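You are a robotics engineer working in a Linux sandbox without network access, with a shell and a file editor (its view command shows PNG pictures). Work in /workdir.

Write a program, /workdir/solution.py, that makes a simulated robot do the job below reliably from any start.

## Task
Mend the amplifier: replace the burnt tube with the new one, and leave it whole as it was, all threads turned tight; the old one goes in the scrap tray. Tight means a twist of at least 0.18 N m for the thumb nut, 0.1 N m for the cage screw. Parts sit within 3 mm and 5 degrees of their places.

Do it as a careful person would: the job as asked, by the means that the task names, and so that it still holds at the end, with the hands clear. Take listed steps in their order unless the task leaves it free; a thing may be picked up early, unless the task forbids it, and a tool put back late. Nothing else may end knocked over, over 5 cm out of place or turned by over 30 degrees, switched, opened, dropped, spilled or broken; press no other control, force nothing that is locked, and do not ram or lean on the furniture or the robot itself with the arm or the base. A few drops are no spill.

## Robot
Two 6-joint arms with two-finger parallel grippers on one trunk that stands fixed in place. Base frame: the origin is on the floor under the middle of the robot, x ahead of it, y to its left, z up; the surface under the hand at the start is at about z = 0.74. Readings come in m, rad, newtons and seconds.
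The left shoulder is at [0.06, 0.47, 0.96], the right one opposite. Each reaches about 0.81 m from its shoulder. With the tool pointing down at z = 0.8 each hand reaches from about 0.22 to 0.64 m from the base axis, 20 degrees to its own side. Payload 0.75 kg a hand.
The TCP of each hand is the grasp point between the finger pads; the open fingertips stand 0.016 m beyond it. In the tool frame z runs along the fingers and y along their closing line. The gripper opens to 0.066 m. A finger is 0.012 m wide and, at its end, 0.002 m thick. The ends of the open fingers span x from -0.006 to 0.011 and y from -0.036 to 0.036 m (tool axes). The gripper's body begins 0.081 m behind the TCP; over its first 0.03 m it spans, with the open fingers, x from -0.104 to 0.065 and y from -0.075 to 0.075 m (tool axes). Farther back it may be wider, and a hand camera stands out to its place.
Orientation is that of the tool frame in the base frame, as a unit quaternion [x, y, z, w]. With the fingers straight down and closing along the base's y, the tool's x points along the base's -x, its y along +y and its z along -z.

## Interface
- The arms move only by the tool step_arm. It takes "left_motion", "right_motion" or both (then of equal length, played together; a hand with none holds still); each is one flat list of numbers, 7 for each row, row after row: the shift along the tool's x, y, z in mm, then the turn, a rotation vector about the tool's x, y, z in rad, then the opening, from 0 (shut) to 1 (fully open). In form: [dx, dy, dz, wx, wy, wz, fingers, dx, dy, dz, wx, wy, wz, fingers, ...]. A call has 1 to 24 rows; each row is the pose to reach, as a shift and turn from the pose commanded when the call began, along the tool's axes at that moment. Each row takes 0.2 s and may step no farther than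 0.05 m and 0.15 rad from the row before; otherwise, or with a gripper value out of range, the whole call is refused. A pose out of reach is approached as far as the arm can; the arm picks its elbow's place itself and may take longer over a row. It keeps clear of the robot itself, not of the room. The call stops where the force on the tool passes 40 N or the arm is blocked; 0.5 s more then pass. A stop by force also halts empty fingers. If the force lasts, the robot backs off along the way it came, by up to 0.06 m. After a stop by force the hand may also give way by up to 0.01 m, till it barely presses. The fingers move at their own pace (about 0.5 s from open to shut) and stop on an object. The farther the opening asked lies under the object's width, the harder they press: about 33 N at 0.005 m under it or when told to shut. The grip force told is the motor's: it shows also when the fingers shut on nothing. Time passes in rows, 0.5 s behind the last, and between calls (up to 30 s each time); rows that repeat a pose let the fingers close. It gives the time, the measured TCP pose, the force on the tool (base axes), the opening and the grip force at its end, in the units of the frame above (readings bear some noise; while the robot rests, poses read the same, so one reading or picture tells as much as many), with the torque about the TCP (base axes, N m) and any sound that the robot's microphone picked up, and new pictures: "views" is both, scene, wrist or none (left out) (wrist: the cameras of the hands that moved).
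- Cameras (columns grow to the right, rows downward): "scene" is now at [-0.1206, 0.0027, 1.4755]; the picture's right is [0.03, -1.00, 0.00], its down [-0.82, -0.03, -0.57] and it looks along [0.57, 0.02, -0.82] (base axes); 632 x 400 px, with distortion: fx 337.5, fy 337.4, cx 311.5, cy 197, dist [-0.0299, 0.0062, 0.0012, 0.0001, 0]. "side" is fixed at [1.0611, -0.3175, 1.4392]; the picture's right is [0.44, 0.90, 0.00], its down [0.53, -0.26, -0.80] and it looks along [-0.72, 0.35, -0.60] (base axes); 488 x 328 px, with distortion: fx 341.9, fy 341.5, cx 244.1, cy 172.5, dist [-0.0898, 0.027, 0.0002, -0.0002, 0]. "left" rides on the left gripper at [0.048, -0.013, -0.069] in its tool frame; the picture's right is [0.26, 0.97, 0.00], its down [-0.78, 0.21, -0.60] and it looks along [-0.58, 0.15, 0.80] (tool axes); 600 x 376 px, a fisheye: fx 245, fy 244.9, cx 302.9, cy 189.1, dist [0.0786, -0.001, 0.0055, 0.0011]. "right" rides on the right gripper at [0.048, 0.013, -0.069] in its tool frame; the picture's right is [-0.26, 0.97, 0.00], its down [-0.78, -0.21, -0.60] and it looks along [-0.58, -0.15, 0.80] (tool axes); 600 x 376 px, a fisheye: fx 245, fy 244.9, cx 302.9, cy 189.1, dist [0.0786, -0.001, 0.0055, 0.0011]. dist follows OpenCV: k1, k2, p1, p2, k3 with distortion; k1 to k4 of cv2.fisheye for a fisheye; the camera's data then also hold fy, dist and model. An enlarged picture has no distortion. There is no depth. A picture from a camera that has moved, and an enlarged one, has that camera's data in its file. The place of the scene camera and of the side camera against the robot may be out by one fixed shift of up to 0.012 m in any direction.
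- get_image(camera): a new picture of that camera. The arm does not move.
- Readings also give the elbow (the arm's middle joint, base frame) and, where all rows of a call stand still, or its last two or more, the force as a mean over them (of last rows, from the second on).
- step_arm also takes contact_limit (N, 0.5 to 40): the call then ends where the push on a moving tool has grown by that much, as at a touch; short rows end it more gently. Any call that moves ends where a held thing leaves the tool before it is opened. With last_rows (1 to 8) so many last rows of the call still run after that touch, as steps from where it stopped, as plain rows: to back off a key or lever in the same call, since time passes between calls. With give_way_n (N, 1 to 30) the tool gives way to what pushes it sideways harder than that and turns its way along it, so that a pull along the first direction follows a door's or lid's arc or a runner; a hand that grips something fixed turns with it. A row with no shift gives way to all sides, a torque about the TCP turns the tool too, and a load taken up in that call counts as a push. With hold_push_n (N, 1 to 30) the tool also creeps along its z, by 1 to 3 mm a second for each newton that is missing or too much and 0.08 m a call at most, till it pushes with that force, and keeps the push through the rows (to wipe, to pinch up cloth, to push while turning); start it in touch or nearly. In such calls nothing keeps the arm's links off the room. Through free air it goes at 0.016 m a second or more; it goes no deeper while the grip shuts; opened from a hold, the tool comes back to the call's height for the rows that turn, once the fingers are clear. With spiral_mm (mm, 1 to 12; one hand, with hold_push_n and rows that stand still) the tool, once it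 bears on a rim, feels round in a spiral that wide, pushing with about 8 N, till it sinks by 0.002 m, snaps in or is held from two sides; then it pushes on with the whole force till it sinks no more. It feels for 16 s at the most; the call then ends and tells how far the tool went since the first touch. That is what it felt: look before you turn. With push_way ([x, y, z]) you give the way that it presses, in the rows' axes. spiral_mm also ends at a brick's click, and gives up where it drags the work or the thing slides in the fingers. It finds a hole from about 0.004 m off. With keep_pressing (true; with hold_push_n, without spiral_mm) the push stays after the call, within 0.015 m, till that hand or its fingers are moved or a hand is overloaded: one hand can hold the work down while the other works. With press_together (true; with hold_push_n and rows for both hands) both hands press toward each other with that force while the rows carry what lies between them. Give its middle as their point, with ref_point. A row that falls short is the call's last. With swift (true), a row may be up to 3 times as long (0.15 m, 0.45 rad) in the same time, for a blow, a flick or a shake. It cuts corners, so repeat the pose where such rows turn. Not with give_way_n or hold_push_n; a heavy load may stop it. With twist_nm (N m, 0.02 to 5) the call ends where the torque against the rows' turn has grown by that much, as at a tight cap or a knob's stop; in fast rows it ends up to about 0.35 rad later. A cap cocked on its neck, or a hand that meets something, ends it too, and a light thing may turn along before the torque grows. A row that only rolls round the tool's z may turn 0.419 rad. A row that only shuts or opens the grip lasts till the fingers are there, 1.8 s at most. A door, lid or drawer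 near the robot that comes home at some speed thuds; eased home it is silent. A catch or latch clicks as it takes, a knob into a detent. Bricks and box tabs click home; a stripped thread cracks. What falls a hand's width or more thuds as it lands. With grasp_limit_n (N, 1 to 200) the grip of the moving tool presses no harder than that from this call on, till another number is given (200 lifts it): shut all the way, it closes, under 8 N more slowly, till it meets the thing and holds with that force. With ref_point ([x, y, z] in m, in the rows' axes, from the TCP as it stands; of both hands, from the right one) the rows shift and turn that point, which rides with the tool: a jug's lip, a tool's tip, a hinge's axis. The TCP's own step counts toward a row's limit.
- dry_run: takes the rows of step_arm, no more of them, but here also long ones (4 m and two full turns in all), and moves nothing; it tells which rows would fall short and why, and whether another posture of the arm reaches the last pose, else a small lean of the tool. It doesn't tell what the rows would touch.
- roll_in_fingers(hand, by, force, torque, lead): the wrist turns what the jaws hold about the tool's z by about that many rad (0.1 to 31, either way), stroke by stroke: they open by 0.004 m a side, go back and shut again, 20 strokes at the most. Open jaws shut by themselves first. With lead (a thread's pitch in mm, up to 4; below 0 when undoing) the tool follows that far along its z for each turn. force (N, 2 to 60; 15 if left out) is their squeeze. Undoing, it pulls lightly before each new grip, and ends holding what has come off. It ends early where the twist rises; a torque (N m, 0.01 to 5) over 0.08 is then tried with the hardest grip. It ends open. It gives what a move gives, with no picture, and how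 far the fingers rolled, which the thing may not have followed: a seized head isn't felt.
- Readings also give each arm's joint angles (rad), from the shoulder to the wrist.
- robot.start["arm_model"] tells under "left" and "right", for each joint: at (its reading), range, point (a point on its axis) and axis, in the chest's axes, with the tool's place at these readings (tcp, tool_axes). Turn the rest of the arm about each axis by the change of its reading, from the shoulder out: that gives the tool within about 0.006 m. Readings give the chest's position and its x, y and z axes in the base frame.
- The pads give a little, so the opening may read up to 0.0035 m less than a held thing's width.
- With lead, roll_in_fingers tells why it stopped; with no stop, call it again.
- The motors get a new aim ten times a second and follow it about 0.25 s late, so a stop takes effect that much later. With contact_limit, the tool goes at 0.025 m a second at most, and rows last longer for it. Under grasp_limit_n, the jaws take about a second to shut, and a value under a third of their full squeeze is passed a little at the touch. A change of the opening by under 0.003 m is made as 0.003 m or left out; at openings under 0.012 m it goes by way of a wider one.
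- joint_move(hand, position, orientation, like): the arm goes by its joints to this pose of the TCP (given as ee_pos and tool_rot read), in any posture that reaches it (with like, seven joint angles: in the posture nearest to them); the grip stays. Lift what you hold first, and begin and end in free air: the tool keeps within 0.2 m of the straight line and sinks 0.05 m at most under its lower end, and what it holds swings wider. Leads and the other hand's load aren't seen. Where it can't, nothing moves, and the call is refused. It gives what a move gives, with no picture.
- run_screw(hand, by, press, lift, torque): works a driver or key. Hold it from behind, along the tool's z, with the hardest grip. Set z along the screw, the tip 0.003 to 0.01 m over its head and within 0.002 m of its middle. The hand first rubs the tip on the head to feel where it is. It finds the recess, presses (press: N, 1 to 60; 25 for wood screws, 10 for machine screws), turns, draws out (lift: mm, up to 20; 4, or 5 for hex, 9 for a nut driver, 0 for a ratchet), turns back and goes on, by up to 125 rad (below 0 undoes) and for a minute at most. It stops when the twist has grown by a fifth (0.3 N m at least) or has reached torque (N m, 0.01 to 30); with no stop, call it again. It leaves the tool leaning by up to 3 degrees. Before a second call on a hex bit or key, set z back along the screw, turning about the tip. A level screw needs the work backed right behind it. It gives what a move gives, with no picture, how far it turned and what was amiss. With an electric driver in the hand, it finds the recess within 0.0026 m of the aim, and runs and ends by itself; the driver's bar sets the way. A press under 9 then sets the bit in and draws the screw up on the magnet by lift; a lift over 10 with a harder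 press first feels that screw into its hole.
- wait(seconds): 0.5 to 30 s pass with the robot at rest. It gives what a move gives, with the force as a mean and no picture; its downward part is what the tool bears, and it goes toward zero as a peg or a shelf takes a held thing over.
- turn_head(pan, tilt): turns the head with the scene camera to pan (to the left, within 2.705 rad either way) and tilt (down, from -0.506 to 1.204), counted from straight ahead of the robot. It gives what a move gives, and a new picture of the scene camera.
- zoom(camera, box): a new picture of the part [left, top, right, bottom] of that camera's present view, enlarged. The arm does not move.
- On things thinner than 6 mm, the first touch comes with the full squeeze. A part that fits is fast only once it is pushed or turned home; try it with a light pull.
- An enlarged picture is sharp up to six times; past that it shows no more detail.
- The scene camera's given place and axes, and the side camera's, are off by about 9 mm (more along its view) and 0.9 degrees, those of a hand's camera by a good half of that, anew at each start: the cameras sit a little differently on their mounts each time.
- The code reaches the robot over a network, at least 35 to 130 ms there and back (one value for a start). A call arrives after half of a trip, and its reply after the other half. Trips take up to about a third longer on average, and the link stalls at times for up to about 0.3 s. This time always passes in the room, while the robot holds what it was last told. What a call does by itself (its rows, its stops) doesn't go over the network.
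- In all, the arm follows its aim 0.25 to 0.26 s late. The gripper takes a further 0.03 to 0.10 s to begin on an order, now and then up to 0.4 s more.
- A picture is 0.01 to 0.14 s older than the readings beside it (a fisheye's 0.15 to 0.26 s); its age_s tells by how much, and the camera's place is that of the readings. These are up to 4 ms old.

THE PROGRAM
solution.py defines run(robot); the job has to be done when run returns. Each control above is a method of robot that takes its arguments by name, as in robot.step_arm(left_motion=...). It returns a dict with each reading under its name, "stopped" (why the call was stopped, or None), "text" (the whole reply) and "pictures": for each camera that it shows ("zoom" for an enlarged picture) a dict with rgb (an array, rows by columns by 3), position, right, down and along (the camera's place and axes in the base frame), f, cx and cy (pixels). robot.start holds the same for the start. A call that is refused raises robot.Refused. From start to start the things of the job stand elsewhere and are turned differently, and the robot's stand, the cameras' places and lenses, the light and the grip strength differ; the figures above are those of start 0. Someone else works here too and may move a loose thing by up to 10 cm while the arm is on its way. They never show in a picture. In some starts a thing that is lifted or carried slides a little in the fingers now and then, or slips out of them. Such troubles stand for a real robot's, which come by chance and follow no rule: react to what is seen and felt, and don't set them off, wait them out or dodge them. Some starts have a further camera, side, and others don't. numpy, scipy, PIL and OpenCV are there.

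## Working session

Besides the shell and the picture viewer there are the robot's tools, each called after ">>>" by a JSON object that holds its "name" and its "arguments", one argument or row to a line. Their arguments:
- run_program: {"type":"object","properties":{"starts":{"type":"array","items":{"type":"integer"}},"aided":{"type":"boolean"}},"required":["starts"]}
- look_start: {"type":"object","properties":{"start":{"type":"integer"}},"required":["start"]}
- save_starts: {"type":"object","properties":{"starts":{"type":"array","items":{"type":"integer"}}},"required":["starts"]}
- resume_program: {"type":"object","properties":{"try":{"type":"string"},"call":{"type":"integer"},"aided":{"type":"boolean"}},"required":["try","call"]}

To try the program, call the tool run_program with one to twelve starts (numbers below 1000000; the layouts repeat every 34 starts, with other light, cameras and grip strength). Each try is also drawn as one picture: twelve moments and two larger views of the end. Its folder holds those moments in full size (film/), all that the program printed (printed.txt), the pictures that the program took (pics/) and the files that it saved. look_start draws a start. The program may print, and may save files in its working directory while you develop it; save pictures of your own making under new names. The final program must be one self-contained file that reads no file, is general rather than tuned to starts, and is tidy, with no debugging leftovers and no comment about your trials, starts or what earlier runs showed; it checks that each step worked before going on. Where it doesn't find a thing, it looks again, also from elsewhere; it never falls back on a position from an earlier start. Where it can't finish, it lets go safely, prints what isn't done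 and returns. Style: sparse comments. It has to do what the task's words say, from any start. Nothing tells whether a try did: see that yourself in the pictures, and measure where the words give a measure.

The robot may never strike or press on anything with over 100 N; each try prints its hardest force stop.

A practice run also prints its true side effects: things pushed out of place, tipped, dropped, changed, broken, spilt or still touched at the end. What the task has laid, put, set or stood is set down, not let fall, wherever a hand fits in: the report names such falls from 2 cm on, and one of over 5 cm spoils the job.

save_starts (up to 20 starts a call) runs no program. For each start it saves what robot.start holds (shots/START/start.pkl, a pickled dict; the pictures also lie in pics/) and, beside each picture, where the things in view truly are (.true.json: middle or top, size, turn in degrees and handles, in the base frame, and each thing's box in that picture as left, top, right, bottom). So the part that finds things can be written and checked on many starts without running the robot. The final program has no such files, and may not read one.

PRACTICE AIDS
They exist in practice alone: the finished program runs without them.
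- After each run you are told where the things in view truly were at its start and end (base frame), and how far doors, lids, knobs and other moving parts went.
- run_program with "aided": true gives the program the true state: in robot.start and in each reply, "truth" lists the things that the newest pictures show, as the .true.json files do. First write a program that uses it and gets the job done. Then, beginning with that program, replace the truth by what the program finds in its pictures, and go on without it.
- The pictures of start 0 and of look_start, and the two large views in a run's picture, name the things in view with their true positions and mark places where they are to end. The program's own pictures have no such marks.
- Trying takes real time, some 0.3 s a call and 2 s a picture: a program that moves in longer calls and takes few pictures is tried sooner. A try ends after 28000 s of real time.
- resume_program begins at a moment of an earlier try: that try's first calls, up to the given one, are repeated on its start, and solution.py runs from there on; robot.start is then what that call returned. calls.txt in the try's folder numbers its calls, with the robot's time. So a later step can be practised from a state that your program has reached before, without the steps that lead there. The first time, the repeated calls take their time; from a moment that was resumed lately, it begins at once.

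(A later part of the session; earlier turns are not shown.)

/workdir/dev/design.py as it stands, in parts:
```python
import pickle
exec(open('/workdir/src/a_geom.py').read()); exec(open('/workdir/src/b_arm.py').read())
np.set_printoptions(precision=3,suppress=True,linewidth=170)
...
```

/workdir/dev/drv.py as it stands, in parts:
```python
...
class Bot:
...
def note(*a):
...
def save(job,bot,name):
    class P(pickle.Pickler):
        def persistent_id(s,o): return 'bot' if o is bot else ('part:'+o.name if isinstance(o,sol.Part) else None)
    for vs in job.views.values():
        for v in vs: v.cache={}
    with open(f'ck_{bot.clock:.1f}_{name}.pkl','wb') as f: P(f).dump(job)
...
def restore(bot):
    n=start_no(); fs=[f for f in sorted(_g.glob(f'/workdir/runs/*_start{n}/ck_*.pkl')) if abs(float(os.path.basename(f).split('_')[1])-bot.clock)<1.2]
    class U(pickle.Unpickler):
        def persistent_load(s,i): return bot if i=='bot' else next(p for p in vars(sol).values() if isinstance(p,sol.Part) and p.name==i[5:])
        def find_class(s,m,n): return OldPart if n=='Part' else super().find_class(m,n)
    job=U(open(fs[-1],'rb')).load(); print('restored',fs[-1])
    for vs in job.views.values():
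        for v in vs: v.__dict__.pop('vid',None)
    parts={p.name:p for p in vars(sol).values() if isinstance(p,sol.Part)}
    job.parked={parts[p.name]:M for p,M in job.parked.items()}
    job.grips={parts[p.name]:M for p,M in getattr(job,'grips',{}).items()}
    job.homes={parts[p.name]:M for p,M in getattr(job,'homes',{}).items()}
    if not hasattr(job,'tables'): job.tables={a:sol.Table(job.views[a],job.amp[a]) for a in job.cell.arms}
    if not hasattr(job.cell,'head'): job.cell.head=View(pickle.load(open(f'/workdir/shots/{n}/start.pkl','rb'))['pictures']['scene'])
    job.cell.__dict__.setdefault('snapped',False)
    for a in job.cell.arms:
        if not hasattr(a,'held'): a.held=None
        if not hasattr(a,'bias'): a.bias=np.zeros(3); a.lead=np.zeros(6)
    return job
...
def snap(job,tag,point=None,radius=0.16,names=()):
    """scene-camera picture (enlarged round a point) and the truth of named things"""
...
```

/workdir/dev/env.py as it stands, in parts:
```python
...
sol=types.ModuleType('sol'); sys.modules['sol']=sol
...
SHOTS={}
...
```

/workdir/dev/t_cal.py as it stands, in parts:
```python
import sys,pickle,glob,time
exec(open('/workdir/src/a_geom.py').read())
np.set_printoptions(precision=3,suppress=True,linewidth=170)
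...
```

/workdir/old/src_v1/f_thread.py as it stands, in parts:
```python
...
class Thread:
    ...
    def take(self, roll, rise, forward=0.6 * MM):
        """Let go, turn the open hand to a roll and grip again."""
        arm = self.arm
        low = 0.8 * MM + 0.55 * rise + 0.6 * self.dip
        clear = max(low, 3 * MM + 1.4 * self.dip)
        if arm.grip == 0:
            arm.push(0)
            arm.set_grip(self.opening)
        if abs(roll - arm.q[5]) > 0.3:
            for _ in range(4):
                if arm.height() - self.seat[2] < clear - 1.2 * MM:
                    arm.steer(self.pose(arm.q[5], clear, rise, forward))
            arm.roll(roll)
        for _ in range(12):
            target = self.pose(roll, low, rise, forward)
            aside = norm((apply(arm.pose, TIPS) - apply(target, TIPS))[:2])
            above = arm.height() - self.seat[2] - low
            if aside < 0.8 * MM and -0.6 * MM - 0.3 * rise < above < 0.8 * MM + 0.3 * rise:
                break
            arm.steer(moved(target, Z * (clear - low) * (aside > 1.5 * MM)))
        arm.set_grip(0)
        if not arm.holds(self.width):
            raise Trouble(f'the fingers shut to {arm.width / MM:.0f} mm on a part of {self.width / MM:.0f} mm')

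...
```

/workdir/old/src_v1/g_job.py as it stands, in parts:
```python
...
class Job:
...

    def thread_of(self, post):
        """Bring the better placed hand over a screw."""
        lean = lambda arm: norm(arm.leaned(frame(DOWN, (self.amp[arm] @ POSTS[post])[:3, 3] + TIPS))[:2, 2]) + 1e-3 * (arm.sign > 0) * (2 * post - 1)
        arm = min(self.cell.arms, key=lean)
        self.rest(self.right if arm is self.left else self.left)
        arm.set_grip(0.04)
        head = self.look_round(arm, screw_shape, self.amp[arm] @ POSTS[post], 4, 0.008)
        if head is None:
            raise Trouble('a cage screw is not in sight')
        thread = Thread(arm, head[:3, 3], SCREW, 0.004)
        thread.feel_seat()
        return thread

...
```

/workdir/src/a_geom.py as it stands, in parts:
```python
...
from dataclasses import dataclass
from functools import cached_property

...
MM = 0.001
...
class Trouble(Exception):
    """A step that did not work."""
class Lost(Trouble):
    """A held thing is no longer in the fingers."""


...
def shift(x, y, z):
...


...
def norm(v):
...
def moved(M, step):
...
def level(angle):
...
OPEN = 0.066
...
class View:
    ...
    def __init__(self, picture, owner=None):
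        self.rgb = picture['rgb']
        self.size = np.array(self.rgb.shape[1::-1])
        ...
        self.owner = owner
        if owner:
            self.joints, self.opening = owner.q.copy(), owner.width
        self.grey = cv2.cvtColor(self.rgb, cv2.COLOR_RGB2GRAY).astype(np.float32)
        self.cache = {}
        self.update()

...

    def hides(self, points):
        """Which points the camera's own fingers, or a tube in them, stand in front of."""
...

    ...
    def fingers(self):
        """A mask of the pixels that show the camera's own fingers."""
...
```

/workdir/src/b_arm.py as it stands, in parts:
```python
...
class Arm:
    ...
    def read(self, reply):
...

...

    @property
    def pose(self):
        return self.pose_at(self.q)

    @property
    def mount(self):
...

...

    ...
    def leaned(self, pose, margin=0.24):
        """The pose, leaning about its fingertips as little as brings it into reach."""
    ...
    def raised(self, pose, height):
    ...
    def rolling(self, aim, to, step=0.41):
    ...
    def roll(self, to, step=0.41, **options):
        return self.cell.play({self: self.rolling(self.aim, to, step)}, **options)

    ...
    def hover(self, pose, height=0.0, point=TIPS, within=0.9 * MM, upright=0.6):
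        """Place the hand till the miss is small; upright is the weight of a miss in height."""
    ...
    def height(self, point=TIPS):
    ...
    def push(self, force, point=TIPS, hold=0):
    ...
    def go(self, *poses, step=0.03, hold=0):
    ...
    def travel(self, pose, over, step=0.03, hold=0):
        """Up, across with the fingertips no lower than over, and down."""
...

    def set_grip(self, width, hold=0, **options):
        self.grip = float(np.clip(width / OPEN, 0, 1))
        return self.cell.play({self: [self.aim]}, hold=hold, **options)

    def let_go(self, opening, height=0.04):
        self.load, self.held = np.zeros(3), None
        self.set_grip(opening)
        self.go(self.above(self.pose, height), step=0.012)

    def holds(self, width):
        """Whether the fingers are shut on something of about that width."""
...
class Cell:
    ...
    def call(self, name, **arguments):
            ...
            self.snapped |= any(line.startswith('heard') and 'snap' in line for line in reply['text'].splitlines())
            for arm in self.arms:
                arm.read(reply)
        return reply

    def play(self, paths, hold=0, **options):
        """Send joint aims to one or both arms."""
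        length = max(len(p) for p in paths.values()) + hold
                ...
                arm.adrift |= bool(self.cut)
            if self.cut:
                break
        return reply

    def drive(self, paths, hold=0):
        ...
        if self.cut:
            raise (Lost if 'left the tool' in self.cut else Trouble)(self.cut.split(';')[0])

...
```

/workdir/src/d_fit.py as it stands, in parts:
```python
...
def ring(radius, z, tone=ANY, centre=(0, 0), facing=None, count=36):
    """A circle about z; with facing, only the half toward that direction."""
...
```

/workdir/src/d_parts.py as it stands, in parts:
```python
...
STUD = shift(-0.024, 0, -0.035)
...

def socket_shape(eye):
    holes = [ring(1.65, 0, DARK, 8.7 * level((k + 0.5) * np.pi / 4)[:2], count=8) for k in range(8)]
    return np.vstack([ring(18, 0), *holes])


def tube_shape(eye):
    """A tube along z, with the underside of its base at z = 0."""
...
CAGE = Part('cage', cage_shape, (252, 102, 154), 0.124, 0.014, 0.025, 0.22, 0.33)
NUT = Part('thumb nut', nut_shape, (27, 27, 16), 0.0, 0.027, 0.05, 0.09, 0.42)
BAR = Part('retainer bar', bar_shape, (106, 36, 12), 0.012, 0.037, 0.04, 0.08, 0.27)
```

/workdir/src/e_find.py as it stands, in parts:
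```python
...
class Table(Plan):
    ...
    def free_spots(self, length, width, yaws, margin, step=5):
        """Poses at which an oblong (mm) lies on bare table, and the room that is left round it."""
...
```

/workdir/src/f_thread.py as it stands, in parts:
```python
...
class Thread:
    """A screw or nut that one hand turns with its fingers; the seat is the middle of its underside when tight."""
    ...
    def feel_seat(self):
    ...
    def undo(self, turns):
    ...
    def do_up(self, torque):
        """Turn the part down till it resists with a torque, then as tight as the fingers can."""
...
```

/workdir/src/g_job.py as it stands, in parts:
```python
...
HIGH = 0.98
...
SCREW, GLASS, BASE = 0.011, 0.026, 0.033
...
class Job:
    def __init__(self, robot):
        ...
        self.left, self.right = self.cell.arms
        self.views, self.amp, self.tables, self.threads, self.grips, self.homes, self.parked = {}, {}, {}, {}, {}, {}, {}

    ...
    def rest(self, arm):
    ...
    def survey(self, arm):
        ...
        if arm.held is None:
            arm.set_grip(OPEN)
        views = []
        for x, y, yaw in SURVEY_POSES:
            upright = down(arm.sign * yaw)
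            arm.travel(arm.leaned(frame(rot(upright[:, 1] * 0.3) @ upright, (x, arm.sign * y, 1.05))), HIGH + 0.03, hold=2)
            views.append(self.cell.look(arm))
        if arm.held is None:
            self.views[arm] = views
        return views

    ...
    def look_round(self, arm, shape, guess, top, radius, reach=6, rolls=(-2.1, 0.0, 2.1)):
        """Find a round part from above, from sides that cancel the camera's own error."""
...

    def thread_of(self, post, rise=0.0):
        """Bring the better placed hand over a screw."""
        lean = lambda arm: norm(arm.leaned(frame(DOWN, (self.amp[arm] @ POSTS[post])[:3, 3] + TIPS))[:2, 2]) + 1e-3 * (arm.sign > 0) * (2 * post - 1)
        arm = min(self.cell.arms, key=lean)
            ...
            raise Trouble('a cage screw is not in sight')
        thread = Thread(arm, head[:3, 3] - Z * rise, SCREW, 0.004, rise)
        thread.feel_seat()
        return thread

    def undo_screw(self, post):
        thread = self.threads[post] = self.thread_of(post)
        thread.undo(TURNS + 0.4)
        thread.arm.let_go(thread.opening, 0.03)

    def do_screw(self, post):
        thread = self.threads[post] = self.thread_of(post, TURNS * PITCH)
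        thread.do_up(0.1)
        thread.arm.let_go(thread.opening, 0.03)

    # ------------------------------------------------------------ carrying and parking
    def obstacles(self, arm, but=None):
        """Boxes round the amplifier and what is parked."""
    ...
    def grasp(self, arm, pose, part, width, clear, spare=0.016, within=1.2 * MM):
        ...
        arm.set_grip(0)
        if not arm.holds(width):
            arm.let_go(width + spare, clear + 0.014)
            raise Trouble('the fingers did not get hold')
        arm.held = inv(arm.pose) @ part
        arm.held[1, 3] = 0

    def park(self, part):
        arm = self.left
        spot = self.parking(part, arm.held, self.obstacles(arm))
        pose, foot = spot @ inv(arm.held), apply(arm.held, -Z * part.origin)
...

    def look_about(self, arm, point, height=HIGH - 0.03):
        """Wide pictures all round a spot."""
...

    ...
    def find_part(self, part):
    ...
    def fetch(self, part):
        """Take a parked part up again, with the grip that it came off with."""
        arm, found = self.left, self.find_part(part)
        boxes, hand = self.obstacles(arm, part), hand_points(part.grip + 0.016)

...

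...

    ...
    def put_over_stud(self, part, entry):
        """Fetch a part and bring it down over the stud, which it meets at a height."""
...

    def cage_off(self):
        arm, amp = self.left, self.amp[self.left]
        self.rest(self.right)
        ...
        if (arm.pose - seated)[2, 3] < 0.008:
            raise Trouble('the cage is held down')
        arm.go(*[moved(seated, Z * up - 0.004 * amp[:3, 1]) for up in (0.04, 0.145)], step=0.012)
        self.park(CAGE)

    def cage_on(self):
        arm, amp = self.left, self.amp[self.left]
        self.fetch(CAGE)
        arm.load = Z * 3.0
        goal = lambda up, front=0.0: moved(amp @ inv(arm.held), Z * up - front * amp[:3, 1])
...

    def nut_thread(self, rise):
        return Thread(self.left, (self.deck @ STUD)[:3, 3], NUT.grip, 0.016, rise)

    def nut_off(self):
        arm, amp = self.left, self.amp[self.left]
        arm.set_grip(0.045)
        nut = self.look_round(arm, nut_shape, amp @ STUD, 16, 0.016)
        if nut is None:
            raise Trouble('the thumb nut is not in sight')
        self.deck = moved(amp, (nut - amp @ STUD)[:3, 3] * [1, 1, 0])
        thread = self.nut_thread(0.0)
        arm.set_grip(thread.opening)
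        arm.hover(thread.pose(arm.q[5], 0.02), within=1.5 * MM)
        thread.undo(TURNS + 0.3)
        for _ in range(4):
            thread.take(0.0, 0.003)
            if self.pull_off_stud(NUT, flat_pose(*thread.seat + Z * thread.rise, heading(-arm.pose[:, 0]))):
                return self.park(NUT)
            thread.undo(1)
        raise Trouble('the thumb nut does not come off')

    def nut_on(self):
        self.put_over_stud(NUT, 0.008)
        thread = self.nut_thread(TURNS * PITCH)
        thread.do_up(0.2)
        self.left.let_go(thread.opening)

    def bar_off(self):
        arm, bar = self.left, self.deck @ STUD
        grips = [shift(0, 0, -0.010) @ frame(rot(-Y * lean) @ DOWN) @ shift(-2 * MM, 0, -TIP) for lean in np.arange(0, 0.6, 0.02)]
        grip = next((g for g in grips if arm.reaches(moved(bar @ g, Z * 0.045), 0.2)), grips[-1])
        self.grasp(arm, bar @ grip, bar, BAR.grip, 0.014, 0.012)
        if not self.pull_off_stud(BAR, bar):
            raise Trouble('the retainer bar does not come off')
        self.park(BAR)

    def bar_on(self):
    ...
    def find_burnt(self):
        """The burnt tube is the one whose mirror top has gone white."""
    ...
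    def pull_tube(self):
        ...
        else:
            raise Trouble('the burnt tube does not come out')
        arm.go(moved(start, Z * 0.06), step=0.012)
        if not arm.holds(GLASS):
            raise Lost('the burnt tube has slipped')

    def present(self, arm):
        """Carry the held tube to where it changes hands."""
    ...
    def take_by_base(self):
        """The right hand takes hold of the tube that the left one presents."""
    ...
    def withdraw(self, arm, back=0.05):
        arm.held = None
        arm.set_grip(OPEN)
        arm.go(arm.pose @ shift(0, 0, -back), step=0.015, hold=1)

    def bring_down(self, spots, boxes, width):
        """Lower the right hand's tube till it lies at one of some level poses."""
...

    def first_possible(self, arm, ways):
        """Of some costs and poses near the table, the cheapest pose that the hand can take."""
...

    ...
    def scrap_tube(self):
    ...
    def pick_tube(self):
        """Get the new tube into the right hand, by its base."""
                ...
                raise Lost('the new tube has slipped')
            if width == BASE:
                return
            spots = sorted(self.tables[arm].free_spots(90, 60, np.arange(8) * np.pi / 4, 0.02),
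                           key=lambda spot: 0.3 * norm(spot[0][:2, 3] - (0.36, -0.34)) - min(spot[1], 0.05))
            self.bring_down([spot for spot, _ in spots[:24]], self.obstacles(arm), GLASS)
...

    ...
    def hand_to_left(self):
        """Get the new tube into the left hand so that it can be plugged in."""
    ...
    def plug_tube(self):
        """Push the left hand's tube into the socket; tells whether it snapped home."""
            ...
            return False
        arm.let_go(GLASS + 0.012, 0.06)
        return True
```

```bash
cd /workdir; cp -r src old/src_053; python - <<'EOF'
import re
def sub(f,a,b,n=1):
    s=open(f).read(); assert s.count(a)>=1,(f,a); open(f,'w').write(s.replace(a,b) if n==0 else s.replace(a,b,n))
f='src/b_arm.py'
sub(f,"""        self.grip = float(np.clip(width / OPEN, 0, 1))
        return self.cell.play({self: [self.aim]}, hold=hold, **options)

    def let_go(self, opening, height=0.04):
        self.load, self.held = np.zeros(3), None
        self.set_grip(opening)
""","""        self.grip = float(np.clip(width / OPEN, 0, 1))
        if width:
            self.load, self.held = np.zeros(3), None
        self.cell.play({self: [self.aim]})

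    def let_go(self, opening, height=0.04):
        self.set_grip(opening)
""")
sub(f,"def set_grip(self, width, hold=0, **options):","def set_grip(self, width):")
sub(f,"""            if self.cut:
                break
        return reply
""","""            for arm in self.arms:
                if arm.held is not None and (arm.width < 0.004 or f'({arm.side} hand): the held thing left' in (self.cut or '')):
                    raise Lost(arm)
            if self.cut:
                break
""")
sub(f,"raise (Lost if 'left the tool' in self.cut else Trouble)(self.cut.split(';')[0])","raise Trouble(self.cut.split(';')[0])")
sub(f,"        return self.cell.play({self: self.rolling(self.aim, to, step)}, **options)","        self.cell.play({self: self.rolling(self.aim, to, step)}, **options)")
sub('src/a_geom.py','''    """A held thing is no longer in the fingers."""
''','''    """A held thing is no longer in the fingers of an arm."""

    def __init__(self, arm):
        super().__init__(f'something has slipped out of the {arm.side} hand')
        self.arm, self.pose = arm, arm.pose @ arm.held
        arm.held = None
''')
sub('src/a_geom.py','from functools import cached_property','from functools import cached_property, partial')
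f='src/g_job.py'
sub(f,'''    def thread_of(self, post, rise=0.0):
        """Bring the better placed hand over a screw."""
''','''    def thread_of(self, post):
        """Bring the better placed hand over a screw."""
        rise = self.threads[post].rise if post in self.threads else 0.0
''')
sub(f,'''        thread = Thread(arm, head[:3, 3] - Z * rise, SCREW, 0.004, rise)
        thread.feel_seat()
        return thread

    def undo_screw(self, post):
        thread = self.threads[post] = self.thread_of(post)
        thread.undo(TURNS + 0.4)
        thread.arm.let_go(thread.opening, 0.03)

    def do_screw(self, post):
        thread = self.threads[post] = self.thread_of(post, TURNS * PITCH)
        thread.do_up(0.1)
        thread.arm.let_go(thread.opening, 0.03)
''','''        self.tight.setdefault(post, head)
        thread = self.threads[post] = Thread(arm, head[:3, 3] - Z * rise, SCREW, 0.004, rise)
        thread.feel_seat()
        return thread

    def undo_screw(self, post, spare=0.4):
        thread = self.thread_of(post)
        thread.undo(TURNS + spare - thread.rise / PITCH)
        thread.arm.let_go(thread.opening, 0.03)

    def do_screw(self, post):
        thread = self.thread_of(post)
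        thread.do_up(0.1)
        self.check_down(thread, screw_shape, self.tight[post], 0.008)

    def check_down(self, thread, shape, tight, radius):
        """Let go of a threaded part and see that it stands as low as it did at first."""
        thread.arm.let_go(thread.width + 0.02, 0.03)
        now = self.look_round(thread.arm, shape, tight, thread.height / MM, radius)
        note('down', None if now is None else (now - tight)[:3, 3] * 1000)
        if now is None or (now - tight)[2, 3] > 0.003:
            thread.rise = TURNS * PITCH if now is None else min((now - tight)[2, 3], TURNS * PITCH)
            raise Trouble('a thread has not gone down')
''')
sub(f,"self.views, self.amp, self.tables, self.threads, self.grips, self.homes, self.parked = {}, {}, {}, {}, {}, {}, {}",
"self.views, self.amp, self.tables, self.threads, self.tight, self.grips, self.homes, self.parked = ({} for _ in range(8))")
sub(f,'''    def cage_off(self):
        arm, amp''','''    def lift_cage(self):
        arm, amp''')
sub(f,'''            raise Trouble('the cage is held down')
        arm.go(*[moved(seated, Z * up - 0.004 * amp[:3, 1]) for up in (0.04, 0.145)], step=0.012)
        self.park(CAGE)

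    def cage_on(self):
        arm, amp = self.left, self.amp[self.left]
        self.fetch(CAGE)
''','''            arm.go(seated, step=0.004)
            arm.let_go(CAGE.grip + 0.02)
            for post in (0, 1):
                self.undo_screw(post, 1.5)
            raise Trouble('the cage was held down')
        arm.go(*[moved(seated, Z * up - 0.004 * amp[:3, 1]) for up in (0.04, 0.145)], step=0.012)

    def cage_on(self):
        arm, amp = self.left, self.amp[self.left]
        self.fetch(CAGE)
''')
sub(f,'''        arm, found = self.left, self.find_part(part)
''','''        if part not in self.parked:
            return
        arm, found = self.left, self.find_part(part)
''')
sub(f,'''    def nut_thread(self, rise):
        return Thread(self.left, (self.deck @ STUD)[:3, 3], NUT.grip, 0.016, rise)

    def nut_off(self):
        arm, amp = self.left, self.amp[self.left]
        arm.set_grip(0.045)
        nut = self.look_round(arm, nut_shape, amp @ STUD, 16, 0.016)
        if nut is None:
            raise Trouble('the thumb nut is not in sight')
        self.deck = moved(amp, (nut - amp @ STUD)[:3, 3] * [1, 1, 0])
        thread = self.nut_thread(0.0)
        arm.set_grip(thread.opening)
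        arm.hover(thread.pose(arm.q[5], 0.02), within=1.5 * MM)
        thread.undo(TURNS + 0.3)
''','''    def lift_nut(self):
        arm, amp = self.left, self.amp[self.left]
        arm.set_grip(0.045)
        rise = self.threads[NUT].rise if NUT in self.threads else 0.0
        nut = self.look_round(arm, nut_shape, amp @ STUD @ shift(0, 0, rise), 16, 0.016)
        if nut is None:
            raise Trouble('the thumb nut is not in sight')
        self.deck = moved(amp, (self.tight.setdefault(NUT, nut) - amp @ STUD)[:3, 3] * [1, 1, 0])
        thread = self.threads[NUT] = Thread(arm, (self.deck @ STUD)[:3, 3], NUT.grip, 0.016, rise)
        arm.set_grip(thread.opening)
        arm.hover(thread.pose(arm.q[5], 0.02 + rise), within=1.5 * MM)
        thread.undo(TURNS + 0.3 - rise / PITCH)
''')
sub(f,"                return self.park(NUT)\n","                return\n")
sub(f,'''        self.put_over_stud(NUT, 0.008)
        thread = self.nut_thread(TURNS * PITCH)
        thread.do_up(0.2)
        self.left.let_go(thread.opening)

    def bar_off(self):
''','''        self.put_over_stud(NUT, 0.008)
        self.left.set_grip(self.threads[NUT].opening)

    def do_nut(self):
        arm, thread = self.left, self.threads[NUT]
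        arm.set_grip(thread.opening)
        if arm.height() > thread.seat[2] + 0.02:
            arm.travel(thread.pose(0, 0.03), HIGH)
        thread.do_up(0.2)
        self.check_down(thread, nut_shape, self.tight[NUT], 0.016)

    def lift_bar(self):
''')
sub(f,'''            raise Trouble('the retainer bar does not come off')
        self.park(BAR)
''','''            arm.let_go(BAR.grip + 0.012)
            raise Trouble('the retainer bar does not come off')
''')
sub(f,'''    def look_about(self, arm''','''    def take_off(self, part, lift):
        if self.left.held is None:
            lift()
        self.park(part)

    def look_about(self, arm''')
sub(f,'''        else:
            raise Trouble('the burnt tube does not come out')
        arm.go(moved(start, Z * 0.06), step=0.012)
        if not arm.holds(GLASS):
            raise Lost('the burnt tube has slipped')
''','''        else:
            arm.push(0)
            arm.let_go(GLASS + 0.012)
            raise Trouble('the burnt tube does not come out')
        arm.go(moved(start, Z * 0.06), step=0.012)
''')
sub(f,'''        arm.held = None
        arm.set_grip(OPEN)
        arm.go(arm.pose @ shift(0, 0, -back), step=0.015, hold=1)
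''','''        arm.set_grip(OPEN)
        arm.go(arm.pose @ shift(0, 0, -back), step=0.015, hold=1)

    def hand_to_right(self):
        self.present(self.left)
        self.take_by_base()
        self.withdraw(self.left)
        self.rest(self.left)
''')
sub(f,'''            if not arm.holds(width):
                raise Lost('the new tube has slipped')
            if width == BASE:
                return
            spots = sorted(self.tables[arm].free_spots(90, 60, np.arange(8) * np.pi / 4, 0.02),
                           key=lambda spot: 0.3 * norm(spot[0][:2, 3] - (0.36, -0.34)) - min(spot[1], 0.05))
            self.bring_down([spot for spot, _ in spots[:24]], self.obstacles(arm), GLASS)
            arm.let_go(GLASS + 0.01, 0.05)
            self.views[arm]''','''            if width == BASE:
                return
            self.lay_down(GLASS)
            self.views[arm]''')
sub(f,'''    def first_possible(self''','''    def lay_down(self, width):
        """Lay the right hand's tube on bare table."""
        arm = self.right
        spots = sorted(self.tables[arm].free_spots(90, 60, np.arange(8) * np.pi / 4, 0.02),
                       key=lambda spot: 0.3 * norm(spot[0][:2, 3] - (0.36, -0.34)) - min(spot[1], 0.05))
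        self.bring_down([spot for spot, _ in spots[:24]], self.obstacles(arm), width)
        arm.let_go(width + 0.01, 0.05)

    def first_possible(self''')
sub(f,'''        arm.let_go(GLASS + 0.012, 0.06)
        return True
''','''        arm.push(0, foot)
        arm.let_go(GLASS + 0.012, 0.06)
        return True

    def scrap_burnt(self):
        if self.right.held is None:
            if self.left.held is None:
                self.find_burnt()
                self.pull_tube()
            self.hand_to_right()
        self.scrap_tube()

    def fit_new(self):
        if self.left.held is not None:
            self.hand_to_right()
        if self.right.held is None:
            self.pick_tube()
        self.hand_to_left()
        if not (self.plug_tube() or self.plug_tube()):
            raise Trouble('the new tube does not go into its socket')

    # ------------------------------------------------------------ the whole job

    def steps(self):
        return [('calibrate the arms', self.calibrate), ('find the amplifier', self.find_amp),
                ('undo the left cage screw', partial(self.undo_screw, 0)), ('undo the right cage screw', partial(self.undo_screw, 1)),
                ('take the cage off', partial(self.take_off, CAGE, self.lift_cage)),
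                ('take the thumb nut off', partial(self.take_off, NUT, self.lift_nut)),
                ('take the retainer bar off', partial(self.take_off, BAR, self.lift_bar)),
                ('put the burnt tube in the scrap tray', self.scrap_burnt), ('plug the new tube in', self.fit_new),
                ('put the retainer bar back', self.bar_on), ('put the thumb nut back', self.nut_on), ('tighten the thumb nut', self.do_nut),
                ('put the cage back', self.cage_on),
                ('tighten the left cage screw', partial(self.do_screw, 0)), ('tighten the right cage screw', partial(self.do_screw, 1))]

    def attempt(self, text, step, tries=4):
        for again in range(tries):
            try:
                if again:
                    self.back_off()
                step()
                return True
            except Lost as lost:
                note('LOST', lost.pose[:3, 3])
                raise
            except (Trouble, self.cell.robot.Refused) as trouble:
                print(f'{text}: {trouble}')
                note('TROUBLE', trouble)
        return False

    def back_off(self):
        """Draw empty hands back along their fingers, and lift what the others hold."""
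        for arm in sorted(self.cell.arms, key=lambda arm: arm.held is not None):
            if arm.held is None:
                arm.set_grip(max(arm.width + 0.012, 0.03))
                arm.go(arm.leaned(arm.pose @ shift(0, 0, -0.04), 0.1), step=0.012)
            elif arm.height() < HIGH:
                arm.go(arm.raised(arm.pose, 0.04), step=0.012)

    def leave(self):
        for arm in self.cell.arms:
            self.rest(arm)
''')
open('src/h_run.py','w').write('''

def run(robot):
    job = Job(robot)
    steps = job.steps()
    while steps and job.attempt(*steps[0]):
        steps.pop(0)
    job.leave()
    print('Not done: ' + '; '.join(text for text, _ in steps) if steps else 'The amplifier is mended.')
''')
sub('src/d_parts.py','''def socket_shape(eye):
    holes = [ring(1.65, 0, DARK, 8.7 * level((k + 0.5) * np.pi / 4)[:2], count=8) for k in range(8)]
    return np.vstack([ring(18, 0), *holes])


''','')
EOF
cat >> dev/drv.py <<'EOF'
NAMES=['cal','amp','u0','u1','cageoff','nutoff','baroff','scrap','new','baron','nuton','nuttight','cageon','d0','d1']
def full(robot,until=None,start=None):
    """the solution's own step loop, with logs and checkpoints"""
    global LOG,BOT
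    LOG=open('log.txt','w'); os.makedirs('f',exist_ok=True); bot=BOT=Bot(robot); t0=time.time()
    job=bot.job=restore(bot) if bot.clock>0 else sol.Job(bot); job.__dict__.setdefault('done',0); line=[]
    if start is not None: job.done=NAMES.index(start)
    if bot.clock>0:
        for a in job.cell.arms: a.read(robot.start)
    try:
        for k,(text,step) in enumerate(job.steps()):
            if k<job.done: continue
            note('=====',NAMES[k])
            if not job.attempt(text,step): print('GAVE UP at',NAMES[k]); break
            job.done=k+1; job.cell.call('wait',seconds=0.5); save(job,bot,NAMES[k]); line.append(f'{NAMES[k]}@{bot.n}')
            if NAMES[k] in SNAPS: snap(job,NAMES[k],job.amp[job.left][:3,3]-Z*0.07,0.17,SNAPS[NAMES[k]])
            if NAMES[k]==until: break
        if until is None: job.leave()
    except Exception as e:
        tb=traceback.extract_tb(e.__traceback__); print('FAILED',repr(e),[f'{f.name}:{f.lineno}' for f in tb[1:]])
        try:
            job.cell.call('wait',seconds=1.0); r=job.cell.call('get_image',camera='scene'); cv2.imwrite('fail.png',r['pictures']['scene']['rgb'][...,::-1])
        except Exception as e: print(e)
    finally:
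        print(line[-1:],f't={bot.clock:.0f} n={bot.n} real={time.time()-t0:.0f} cpu={time.process_time():.0f}')
        pickle.dump(SHOTS,open('shots.pkl','wb')); pickle.dump(FITS,open('fits.pkl','wb'))
SNAPS={'new':('tube',),'nuttight':('thumb nut','tube retainer bar','tube'),'cageon':('tube cage','cage screw'),'d1':('tube cage','cage screw')}
EOF
cat > solution.py <<'EOF'
exec(open('/workdir/dev/drv.py').read())
def run(robot): full(robot)
EOF
python -c "
exec(open('dev/drv.py').read())"; du -sh runs; df -h /workdir | tail -1; ls -la runs/053_start68 | head -20; du -sh runs/053_start68/*
```

```text
4.0G	runs
/dev/vda        252G  5.6G   76G   7% /
total 310080
drwxr-xr-x  6 agent agent     4096 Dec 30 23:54 .
drwxr-xr-x 74 agent agent     4096 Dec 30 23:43 ..
-rw-r--r--  1 agent agent    14358 Jan  1  1970 calls.txt
-rw-r--r--  1 agent agent 49799561 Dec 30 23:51 ck_1092.7_s0.pkl
-rw-r--r--  1 agent agent 49799561 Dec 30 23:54 ck_1260.6_s1.pkl
-rw-r--r--  1 agent agent 49800104 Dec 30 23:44 ck_717.6_plug.pkl
-rw-r--r--  1 agent agent 49799920 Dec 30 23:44 ck_760.0_bar_on.pkl
-rw-r--r--  1 agent agent 49799738 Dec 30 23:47 ck_905.1_nut.pkl
-rw-r--r--  1 agent agent 49799561 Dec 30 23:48 ck_950.9_cage.pkl
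drwxr-xr-x  2 agent agent     4096 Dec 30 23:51 f
drwxr-xr-x  2 agent agent     4096 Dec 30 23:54 film
-rw-r--r--  1 agent agent  1593304 Jan  1  1970 film.png
-rw-r--r--  1 agent agent    11694 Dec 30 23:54 fits.pkl
-rw-r--r--  1 agent agent    42439 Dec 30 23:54 log.txt
drwxr-xr-x  2 agent agent     4096 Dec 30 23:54 pics
-rw-r--r--  1 agent agent      230 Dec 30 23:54 printed.txt
drwxr-xr-x  2 agent agent     4096 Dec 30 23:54 s
-rw-r--r--  1 agent agent 16993952 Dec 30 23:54 shots.pkl
-rw-r--r--  1 agent agent      597 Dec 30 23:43 solution.py
16K	runs/053_start68/calls.txt
48M	runs/053_start68/ck_1092.7_s0.pkl
48M	runs/053_start68/ck_1260.6_s1.pkl
48M	runs/053_start68/ck_717.6_plug.pkl
48M	runs/053_start68/ck_760.0_bar_on.pkl
48M	runs/053_start68/ck_905.1_nut.pkl
48M	runs/053_start68/ck_950.9_cage.pkl
1.5M	runs/053_start68/f
3.2M	runs/053_start68/film
1.6M	runs/053_start68/film.png
12K	runs/053_start68/fits.pkl
48K	runs/053_start68/log.txt
9.2M	runs/053_start68/pics
4.0K	runs/053_start68/printed.txt
372K	runs/053_start68/s
17M	runs/053_start68/shots.pkl
4.0K	runs/053_start68/solution.py
```

```bash
cd /workdir; python - <<'EOF'
def sub(f,a,b,n=1):
    s=open(f).read(); assert s.count(a)>=1,(f,a); open(f,'w').write(s.replace(a,b,n))
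sub('src/a_geom.py',"""        self.grey = cv2.cvtColor(self.rgb, cv2.COLOR_RGB2GRAY).astype(np.float32)
""","")
sub('src/a_geom.py',"""    def hides(self, points):""","""    @property
    def grey(self):
        return cv2.cvtColor(self.rgb, cv2.COLOR_RGB2GRAY).astype(np.float32)

    def hides(self, points):""")
sub('dev/drv.py',"for v in vs: v.cache={}","for v in vs: v.cache={}; v.__dict__.pop('fingers',None)")
sub('dev/drv.py',"    job.cell.__dict__.setdefault('snapped',False)","    job.cell.__dict__.setdefault('snapped',False); job.__dict__.setdefault('tight',{})")
EOF
(nohup bash -c 'while true; do echo $(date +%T) $(free -m | awk "/Mem/{print \$3, \$7}") $(ps -eo rss,pcpu,comm | grep python | awk "{printf \"%d/%s \", \$1/1024, \$2}"); sleep 60; done' > /tmp/mon.txt 2>&1 &)
```

```text
(no output)
```

>>> {"name": "run_program", "arguments": {
  "starts": [103,106,111,113,117,123],
  "aided": true
}}

```text
start 103: the program ran to its end; ended at 363 s after 176 calls; force stops 4, the hardest at 40 N; side effects: pa cage is still touched; picture: runs/054_start103/film.png
truly, at the start (base frame, m): tube retainer bar middle [0.359, -0.016, 0.879], turned -90.0 degrees; tube cage middle [0.359, -0.04, 0.873], turned -90.0 degrees; rectifier tube middle [0.359, -0.106, 0.838], turned -90.0 degrees; tube middle [0.359, -0.052, 0.842], turned -90.0 degrees; tube middle [0.321, -0.388, 0.755], turned -48.0 degrees; thumb nut middle [0.359, -0.016, 0.893], turned -90.0 degrees; cage screw middle [0.359, 0.068, 0.916], turned -90.0 degrees; cage screw middle [0.359, -0.148, 0.916], turned -90.0 degrees; burnt tube middle [0.359, 0.02, 0.842], turned -90.0 degrees; scrap top [0.442, -0.354, 0.744], turned -88.0 degrees; tube power amplifier middle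 [0.395, -0.04, 0.829], turned -90.0 degrees; cross screwdriver middle [0.432, -0.232, 0.755], turned 10.0 degrees; scrap tray middle [0.442, -0.354, 0.756], turned -88.0 degrees; leaflet middle [0.673, 0.041, 0.873], turned -99.0 degrees
truly, at the end (base frame, m): tube retainer bar middle [0.359, -0.016, 0.879], turned -90.0 degrees; tube cage middle [0.288, 0.387, 0.989], turned -29.0 degrees; rectifier tube middle [0.359, -0.106, 0.838], turned -90.0 degrees; tube middle [0.359, -0.052, 0.842], turned -90.0 degrees; tube middle [0.321, -0.388, 0.755], turned -48.0 degrees; thumb nut middle [0.359, -0.016, 0.893], turned -90.0 degrees; cage screw middle [0.2, 0.436, 1.047], turned 109.0 degrees; cage screw middle [0.388, 0.333, 1.016], turned 109.0 degrees; burnt tube middle [0.359, 0.02, 0.842], turned -90.0 degrees; scrap top [0.442, -0.354, 0.744], turned -88.0 degrees; scrap tray middle [0.442, -0.354, 0.756], turned -88.0 degrees; cross screwdriver middle [0.432, -0.232, 0.755], turned 10.0 degrees; tube power amplifier middle [0.395, -0.04, 0.829], turned -90.0 degrees
take the cage off: stopped in row 12 (left hand): the force on the tool passed its limit at 40 N (the readings are from after the stop)
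take the cage off: stopped in row 3 (left hand): the force on the tool passed its limit at 40 N (the readings are from after the stop)
take the cage off: stopped in row 3 (left hand): the force on the tool passed its limit at 40 N (the readings are from after the stop)
take the cage off: stopped in row 4 (left hand): the force on the tool passed its limit at 40 N (the readings are from after the stop)
GAVE UP at cageoff
['u1@151'] t=363 n=176 real=425 cpu=21

start 106: the program ran to its end; ended at 1184 s after 677 calls; force stops 0; side effects: none; picture: runs/054_start106/film.png
truly, at the start (base frame, m): tube retainer bar middle [0.336, 0.172, 0.879], turned -45.0 degrees; tube cage middle [0.353, 0.155, 0.873], turned -45.0 degrees; rectifier tube middle [0.4, 0.108, 0.838], turned -45.0 degrees; tube middle [0.361, 0.146, 0.842], turned -45.0 degrees; tube middle [0.339, 0.005, 0.755], turned 88.0 degrees; thumb nut middle [0.336, 0.172, 0.893], turned -45.0 degrees; cage screw middle [0.276, 0.231, 0.916], turned -45.0 degrees; cage screw middle [0.429, 0.078, 0.916], turned -45.0 degrees; burnt tube middle [0.31, 0.197, 0.842], turned -45.0 degrees; scrap top [0.609, -0.059, 0.744], turned -55.0 degrees; tube power amplifier middle [0.378, 0.18, 0.829], turned -45.0 degrees; leaflet middle [0.655, 0.282, 0.873], turned -35.0 degrees; cross screwdriver middle [0.525, 0.034, 0.755], turned 48.0 degrees
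truly, at the end (base frame, m): tube retainer bar middle [0.336, 0.171, 0.879], turned -45.0 degrees; tube cage middle [0.353, 0.155, 0.873], turned -45.0 degrees; rectifier tube middle [0.399, 0.108, 0.838], turned -45.0 degrees; tube middle [0.361, 0.146, 0.842], turned -45.0 degrees; tube middle [0.31, 0.197, 0.842], turned -46.0 degrees; thumb nut middle [0.336, 0.172, 0.893], turned 57.0 degrees; cage screw middle [0.276, 0.231, 0.916], turned 68.0 degrees; cage screw middle [0.427, 0.08, 0.923], turned 75.0 degrees; burnt tube middle [0.594, -0.051, 0.759], turned -77.0 degrees; scrap top [0.609, -0.059, 0.744], turned -55.0 degrees; tube power amplifier middle [0.378, 0.18, 0.829], turned -45.0 degrees; leaflet middle [0.662, 0.293, 0.873], turned -40.0 degrees
put the cage back: the cage does not go down on its pins
tighten the right cage screw: a cage screw is not in sight
tighten the right cage screw: a cage screw is not in sight
tighten the right cage screw: a cage screw is not in sight
tighten the right cage screw: a cage screw is not in sight
GAVE UP at d1
['d0@628'] t=1184 n=677 real=1169 cpu=43

start 111: the program ran to its end; ended at 1297 s after 682 calls; force stops 0; side effects: none; picture: runs/054_start111/film.png
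truly, at the start (base frame, m): tube retainer bar middle [0.409, 0.034, 0.879], turned -90.0 degrees; tube cage middle [0.409, 0.01, 0.873], turned -90.0 degrees; rectifier tube middle [0.409, -0.056, 0.838], turned -90.0 degrees; tube middle [0.409, -0.002, 0.842], turned -90.0 degrees; tube middle [0.227, -0.098, 0.755], turned -34.0 degrees; thumb nut middle [0.409, 0.034, 0.893], turned -90.0 degrees; cage screw middle [0.409, 0.118, 0.916], turned -90.0 degrees; burnt tube middle [0.409, 0.07, 0.842], turned -90.0 degrees; scrap top [0.537, -0.37, 0.744], turned -99.0 degrees; cross screwdriver middle [0.506, -0.21, 0.755], turned 29.0 degrees; tube power amplifier middle [0.445, 0.01, 0.829], turned -90.0 degrees; scrap tray middle [0.537, -0.37, 0.756], turned -99.0 degrees
truly, at the end (base frame, m): tube retainer bar middle [0.409, 0.034, 0.879], turned -90.0 degrees; tube cage middle [0.409, 0.009, 0.873], turned -90.0 degrees; rectifier tube middle [0.409, -0.056, 0.838], turned -90.0 degrees; tube middle [0.409, -0.002, 0.842], turned -90.0 degrees; tube middle [0.409, 0.07, 0.842], turned -90.0 degrees; thumb nut middle [0.409, 0.034, 0.893], turned -15.0 degrees; cage screw middle [0.409, 0.118, 0.916], turned 38.0 degrees; cage screw middle [0.409, -0.098, 0.916], turned 29.0 degrees; burnt tube middle [0.535, -0.372, 0.76], turned -142.0 degrees; scrap top [0.537, -0.37, 0.744], turned -99.0 degrees; scrap tray middle [0.537, -0.37, 0.756], turned -99.0 degrees; cross screwdriver middle [0.506, -0.21, 0.755], turned 29.0 degrees
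['d1@679'] t=1297 n=682 real=1307 cpu=41

start 113: the program ran to its end; ended at 821 s after 446 calls; force stops 2, the hardest at 40 N; side effects: pa nut is still touched; picture: runs/054_start113/film.png
truly, at the start (base frame, m): tube retainer bar middle [0.409, -0.016, 0.879], turned -90.0 degrees; tube cage middle [0.409, -0.04, 0.873], turned -90.0 degrees; rectifier tube middle [0.409, -0.106, 0.838], turned -90.0 degrees; tube middle [0.409, -0.052, 0.842], turned -90.0 degrees; tube middle [0.284, -0.078, 0.755], turned 104.0 degrees; thumb nut middle [0.409, -0.016, 0.893], turned -90.0 degrees; cage screw middle [0.409, 0.068, 0.916], turned -90.0 degrees; cage screw middle [0.409, -0.148, 0.916], turned -90.0 degrees; burnt tube middle [0.409, 0.02, 0.842], turned -90.0 degrees; scrap top [0.414, -0.411, 0.744], turned -58.0 degrees; tube power amplifier middle [0.445, -0.04, 0.829], turned -90.0 degrees; cross screwdriver middle [0.46, -0.255, 0.755], turned 0.0 degrees
truly, at the end (base frame, m): tube retainer bar middle [0.41, -0.016, 0.879], turned -90.0 degrees; tube cage middle [0.478, 0.344, 0.817], turned 0.0 degrees; rectifier tube middle [0.409, -0.106, 0.838], turned -90.0 degrees; tube middle [0.409, -0.052, 0.842], turned -90.0 degrees; tube middle [0.409, 0.02, 0.842], turned -91.0 degrees; thumb nut middle [0.299, 0.382, 1.044], turned 24.0 degrees; cage screw middle [0.369, 0.344, 0.86], turned 140.0 degrees; burnt tube middle [0.41, -0.412, 0.76], turned -115.0 degrees; scrap top [0.414, -0.411, 0.744], turned -58.0 degrees; scrap tray middle [0.414, -0.411, 0.756], turned -58.0 degrees; cross screwdriver middle [0.46, -0.255, 0.755], turned 0.0 degrees
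take the cage off: stopped in row 3 (left hand): the force on the tool passed its limit at 40 N (the readings are from after the stop)
take the thumb nut off: the left hand cannot reach [ 0.409 -0.015  0.958]
put the thumb nut back: the left hand cannot reach [ 0.409 -0.015  0.959]
put the thumb nut back: the left hand cannot reach [ 0.409 -0.015  0.959]
put the thumb nut back: the left hand cannot reach [ 0.409 -0.015  0.959]
put the thumb nut back: the left hand cannot reach [ 0.409 -0.015  0.959]
GAVE UP at nuton
['baron@420'] t=821 n=446 real=828 cpu=38

start 117: the program ran to its end; ended at 876 s after 522 calls; force stops 0; side effects: pa tube new is still touched; picture: runs/054_start117/film.png
truly, at the start (base frame, m): tube retainer bar middle [0.459, 0.134, 0.879], turned -90.0 degrees; tube cage middle [0.459, 0.11, 0.873], turned -90.0 degrees; rectifier tube middle [0.459, 0.044, 0.838], turned -90.0 degrees; tube middle [0.459, 0.098, 0.842], turned -90.0 degrees; tube middle [0.34, -0.2, 0.789], turned -90.0 degrees; thumb nut middle [0.459, 0.134, 0.893], turned -90.0 degrees; cage screw middle [0.459, 0.002, 0.916], turned -90.0 degrees; burnt tube middle [0.459, 0.17, 0.842], turned -90.0 degrees; scrap top [0.524, -0.257, 0.744], turned -147.0 degrees; cross screwdriver middle [0.516, -0.078, 0.755], turned -6.0 degrees; tube power amplifier middle [0.495, 0.11, 0.829], turned -90.0 degrees; scrap tray middle [0.524, -0.257, 0.756], turned -147.0 degrees
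truly, at the end (base frame, m): tube retainer bar middle [0.3, 0.148, 0.746], turned -90.0 degrees; tube cage middle [0.479, 0.496, 0.817], turned 0.0 degrees; rectifier tube middle [0.459, 0.044, 0.838], turned -90.0 degrees; tube middle [0.459, 0.098, 0.842], turned -90.0 degrees; tube middle [0.3, 0.379, 1.025], turned 44.0 degrees; thumb nut middle [0.448, 0.361, 0.748], turned -34.0 degrees; cage screw middle [0.371, 0.496, 0.86], turned 133.0 degrees; cage screw middle [0.587, 0.496, 0.86], turned 117.0 degrees; burnt tube middle [0.521, -0.256, 0.76], turned 113.0 degrees; scrap top [0.524, -0.257, 0.744], turned -147.0 degrees; scrap tray middle [0.524, -0.257, 0.756], turned -147.0 degrees; tube power amplifier middle [0.495, 0.11, 0.829], turned -90.0 degrees
plug the new tube in: the key line of the tube is not in sight
plug the new tube in: the key line of the tube is not in sight
plug the new tube in: the key line of the tube is not in sight
plug the new tube in: the key line of the tube is not in sight
GAVE UP at new
['scrap@274'] t=876 n=522 real=922 cpu=41

start 123: the program ran to its end; ended at 823 s after 404 calls; force stops 0; side effects: none; picture: runs/054_start123/film.png
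truly, at the start (base frame, m): tube retainer bar middle [0.359, 0.084, 0.879], turned -90.0 degrees; tube cage middle [0.359, 0.06, 0.873], turned -90.0 degrees; rectifier tube middle [0.359, -0.006, 0.838], turned -90.0 degrees; tube middle [0.359, 0.048, 0.842], turned -90.0 degrees; tube middle [0.298, -0.224, 0.758], turned -5.0 degrees; thumb nut middle [0.359, 0.084, 0.893], turned -90.0 degrees; cage screw middle [0.359, 0.168, 0.916], turned -90.0 degrees; cage screw middle [0.359, -0.048, 0.916], turned -90.0 degrees; burnt tube middle [0.359, 0.12, 0.842], turned -90.0 degrees; scrap top [0.416, -0.297, 0.744], turned -94.0 degrees; tube power amplifier middle [0.395, 0.06, 0.829], turned -90.0 degrees; cross screwdriver middle [0.471, -0.171, 0.755], turned 18.0 degrees; scrap tray middle [0.416, -0.297, 0.756], turned -94.0 degrees
truly, at the end (base frame, m): tube retainer bar middle [0.358, 0.084, 0.879], turned -89.0 degrees; tube cage middle [0.47, 0.439, 0.817], turned 0.0 degrees; rectifier tube middle [0.359, -0.006, 0.838], turned -90.0 degrees; tube middle [0.359, 0.048, 0.842], turned -90.0 degrees; tube middle [0.359, 0.12, 0.842], turned -90.0 degrees; thumb nut middle [0.26, 0.361, 0.748], turned 55.0 degrees; cage screw middle [0.362, 0.438, 0.86], turned 145.0 degrees; cage screw middle [0.579, 0.438, 0.86], turned 134.0 degrees; burnt tube middle [0.41, -0.298, 0.76], turned 124.0 degrees; scrap top [0.416, -0.297, 0.744], turned -94.0 degrees; tube power amplifier middle [0.395, 0.06, 0.829], turned -90.0 degrees; scrap tray middle [0.416, -0.297, 0.756], turned -94.0 degrees; cross screwdriver middle [0.471, -0.171, 0.755], turned 18.0 degrees; medium diffuser block middle [0.53, -0.585, 0.778], turned 95.0 degrees
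FAILED Lost('something has slipped out of the left hand') ['attempt:727', 'nut_on:372', 'put_over_stud:274', 'travel:284', 'go:273', 'drive:353', 'play:347']
['baron@388'] t=823 n=404 real=817 cpu=36
```

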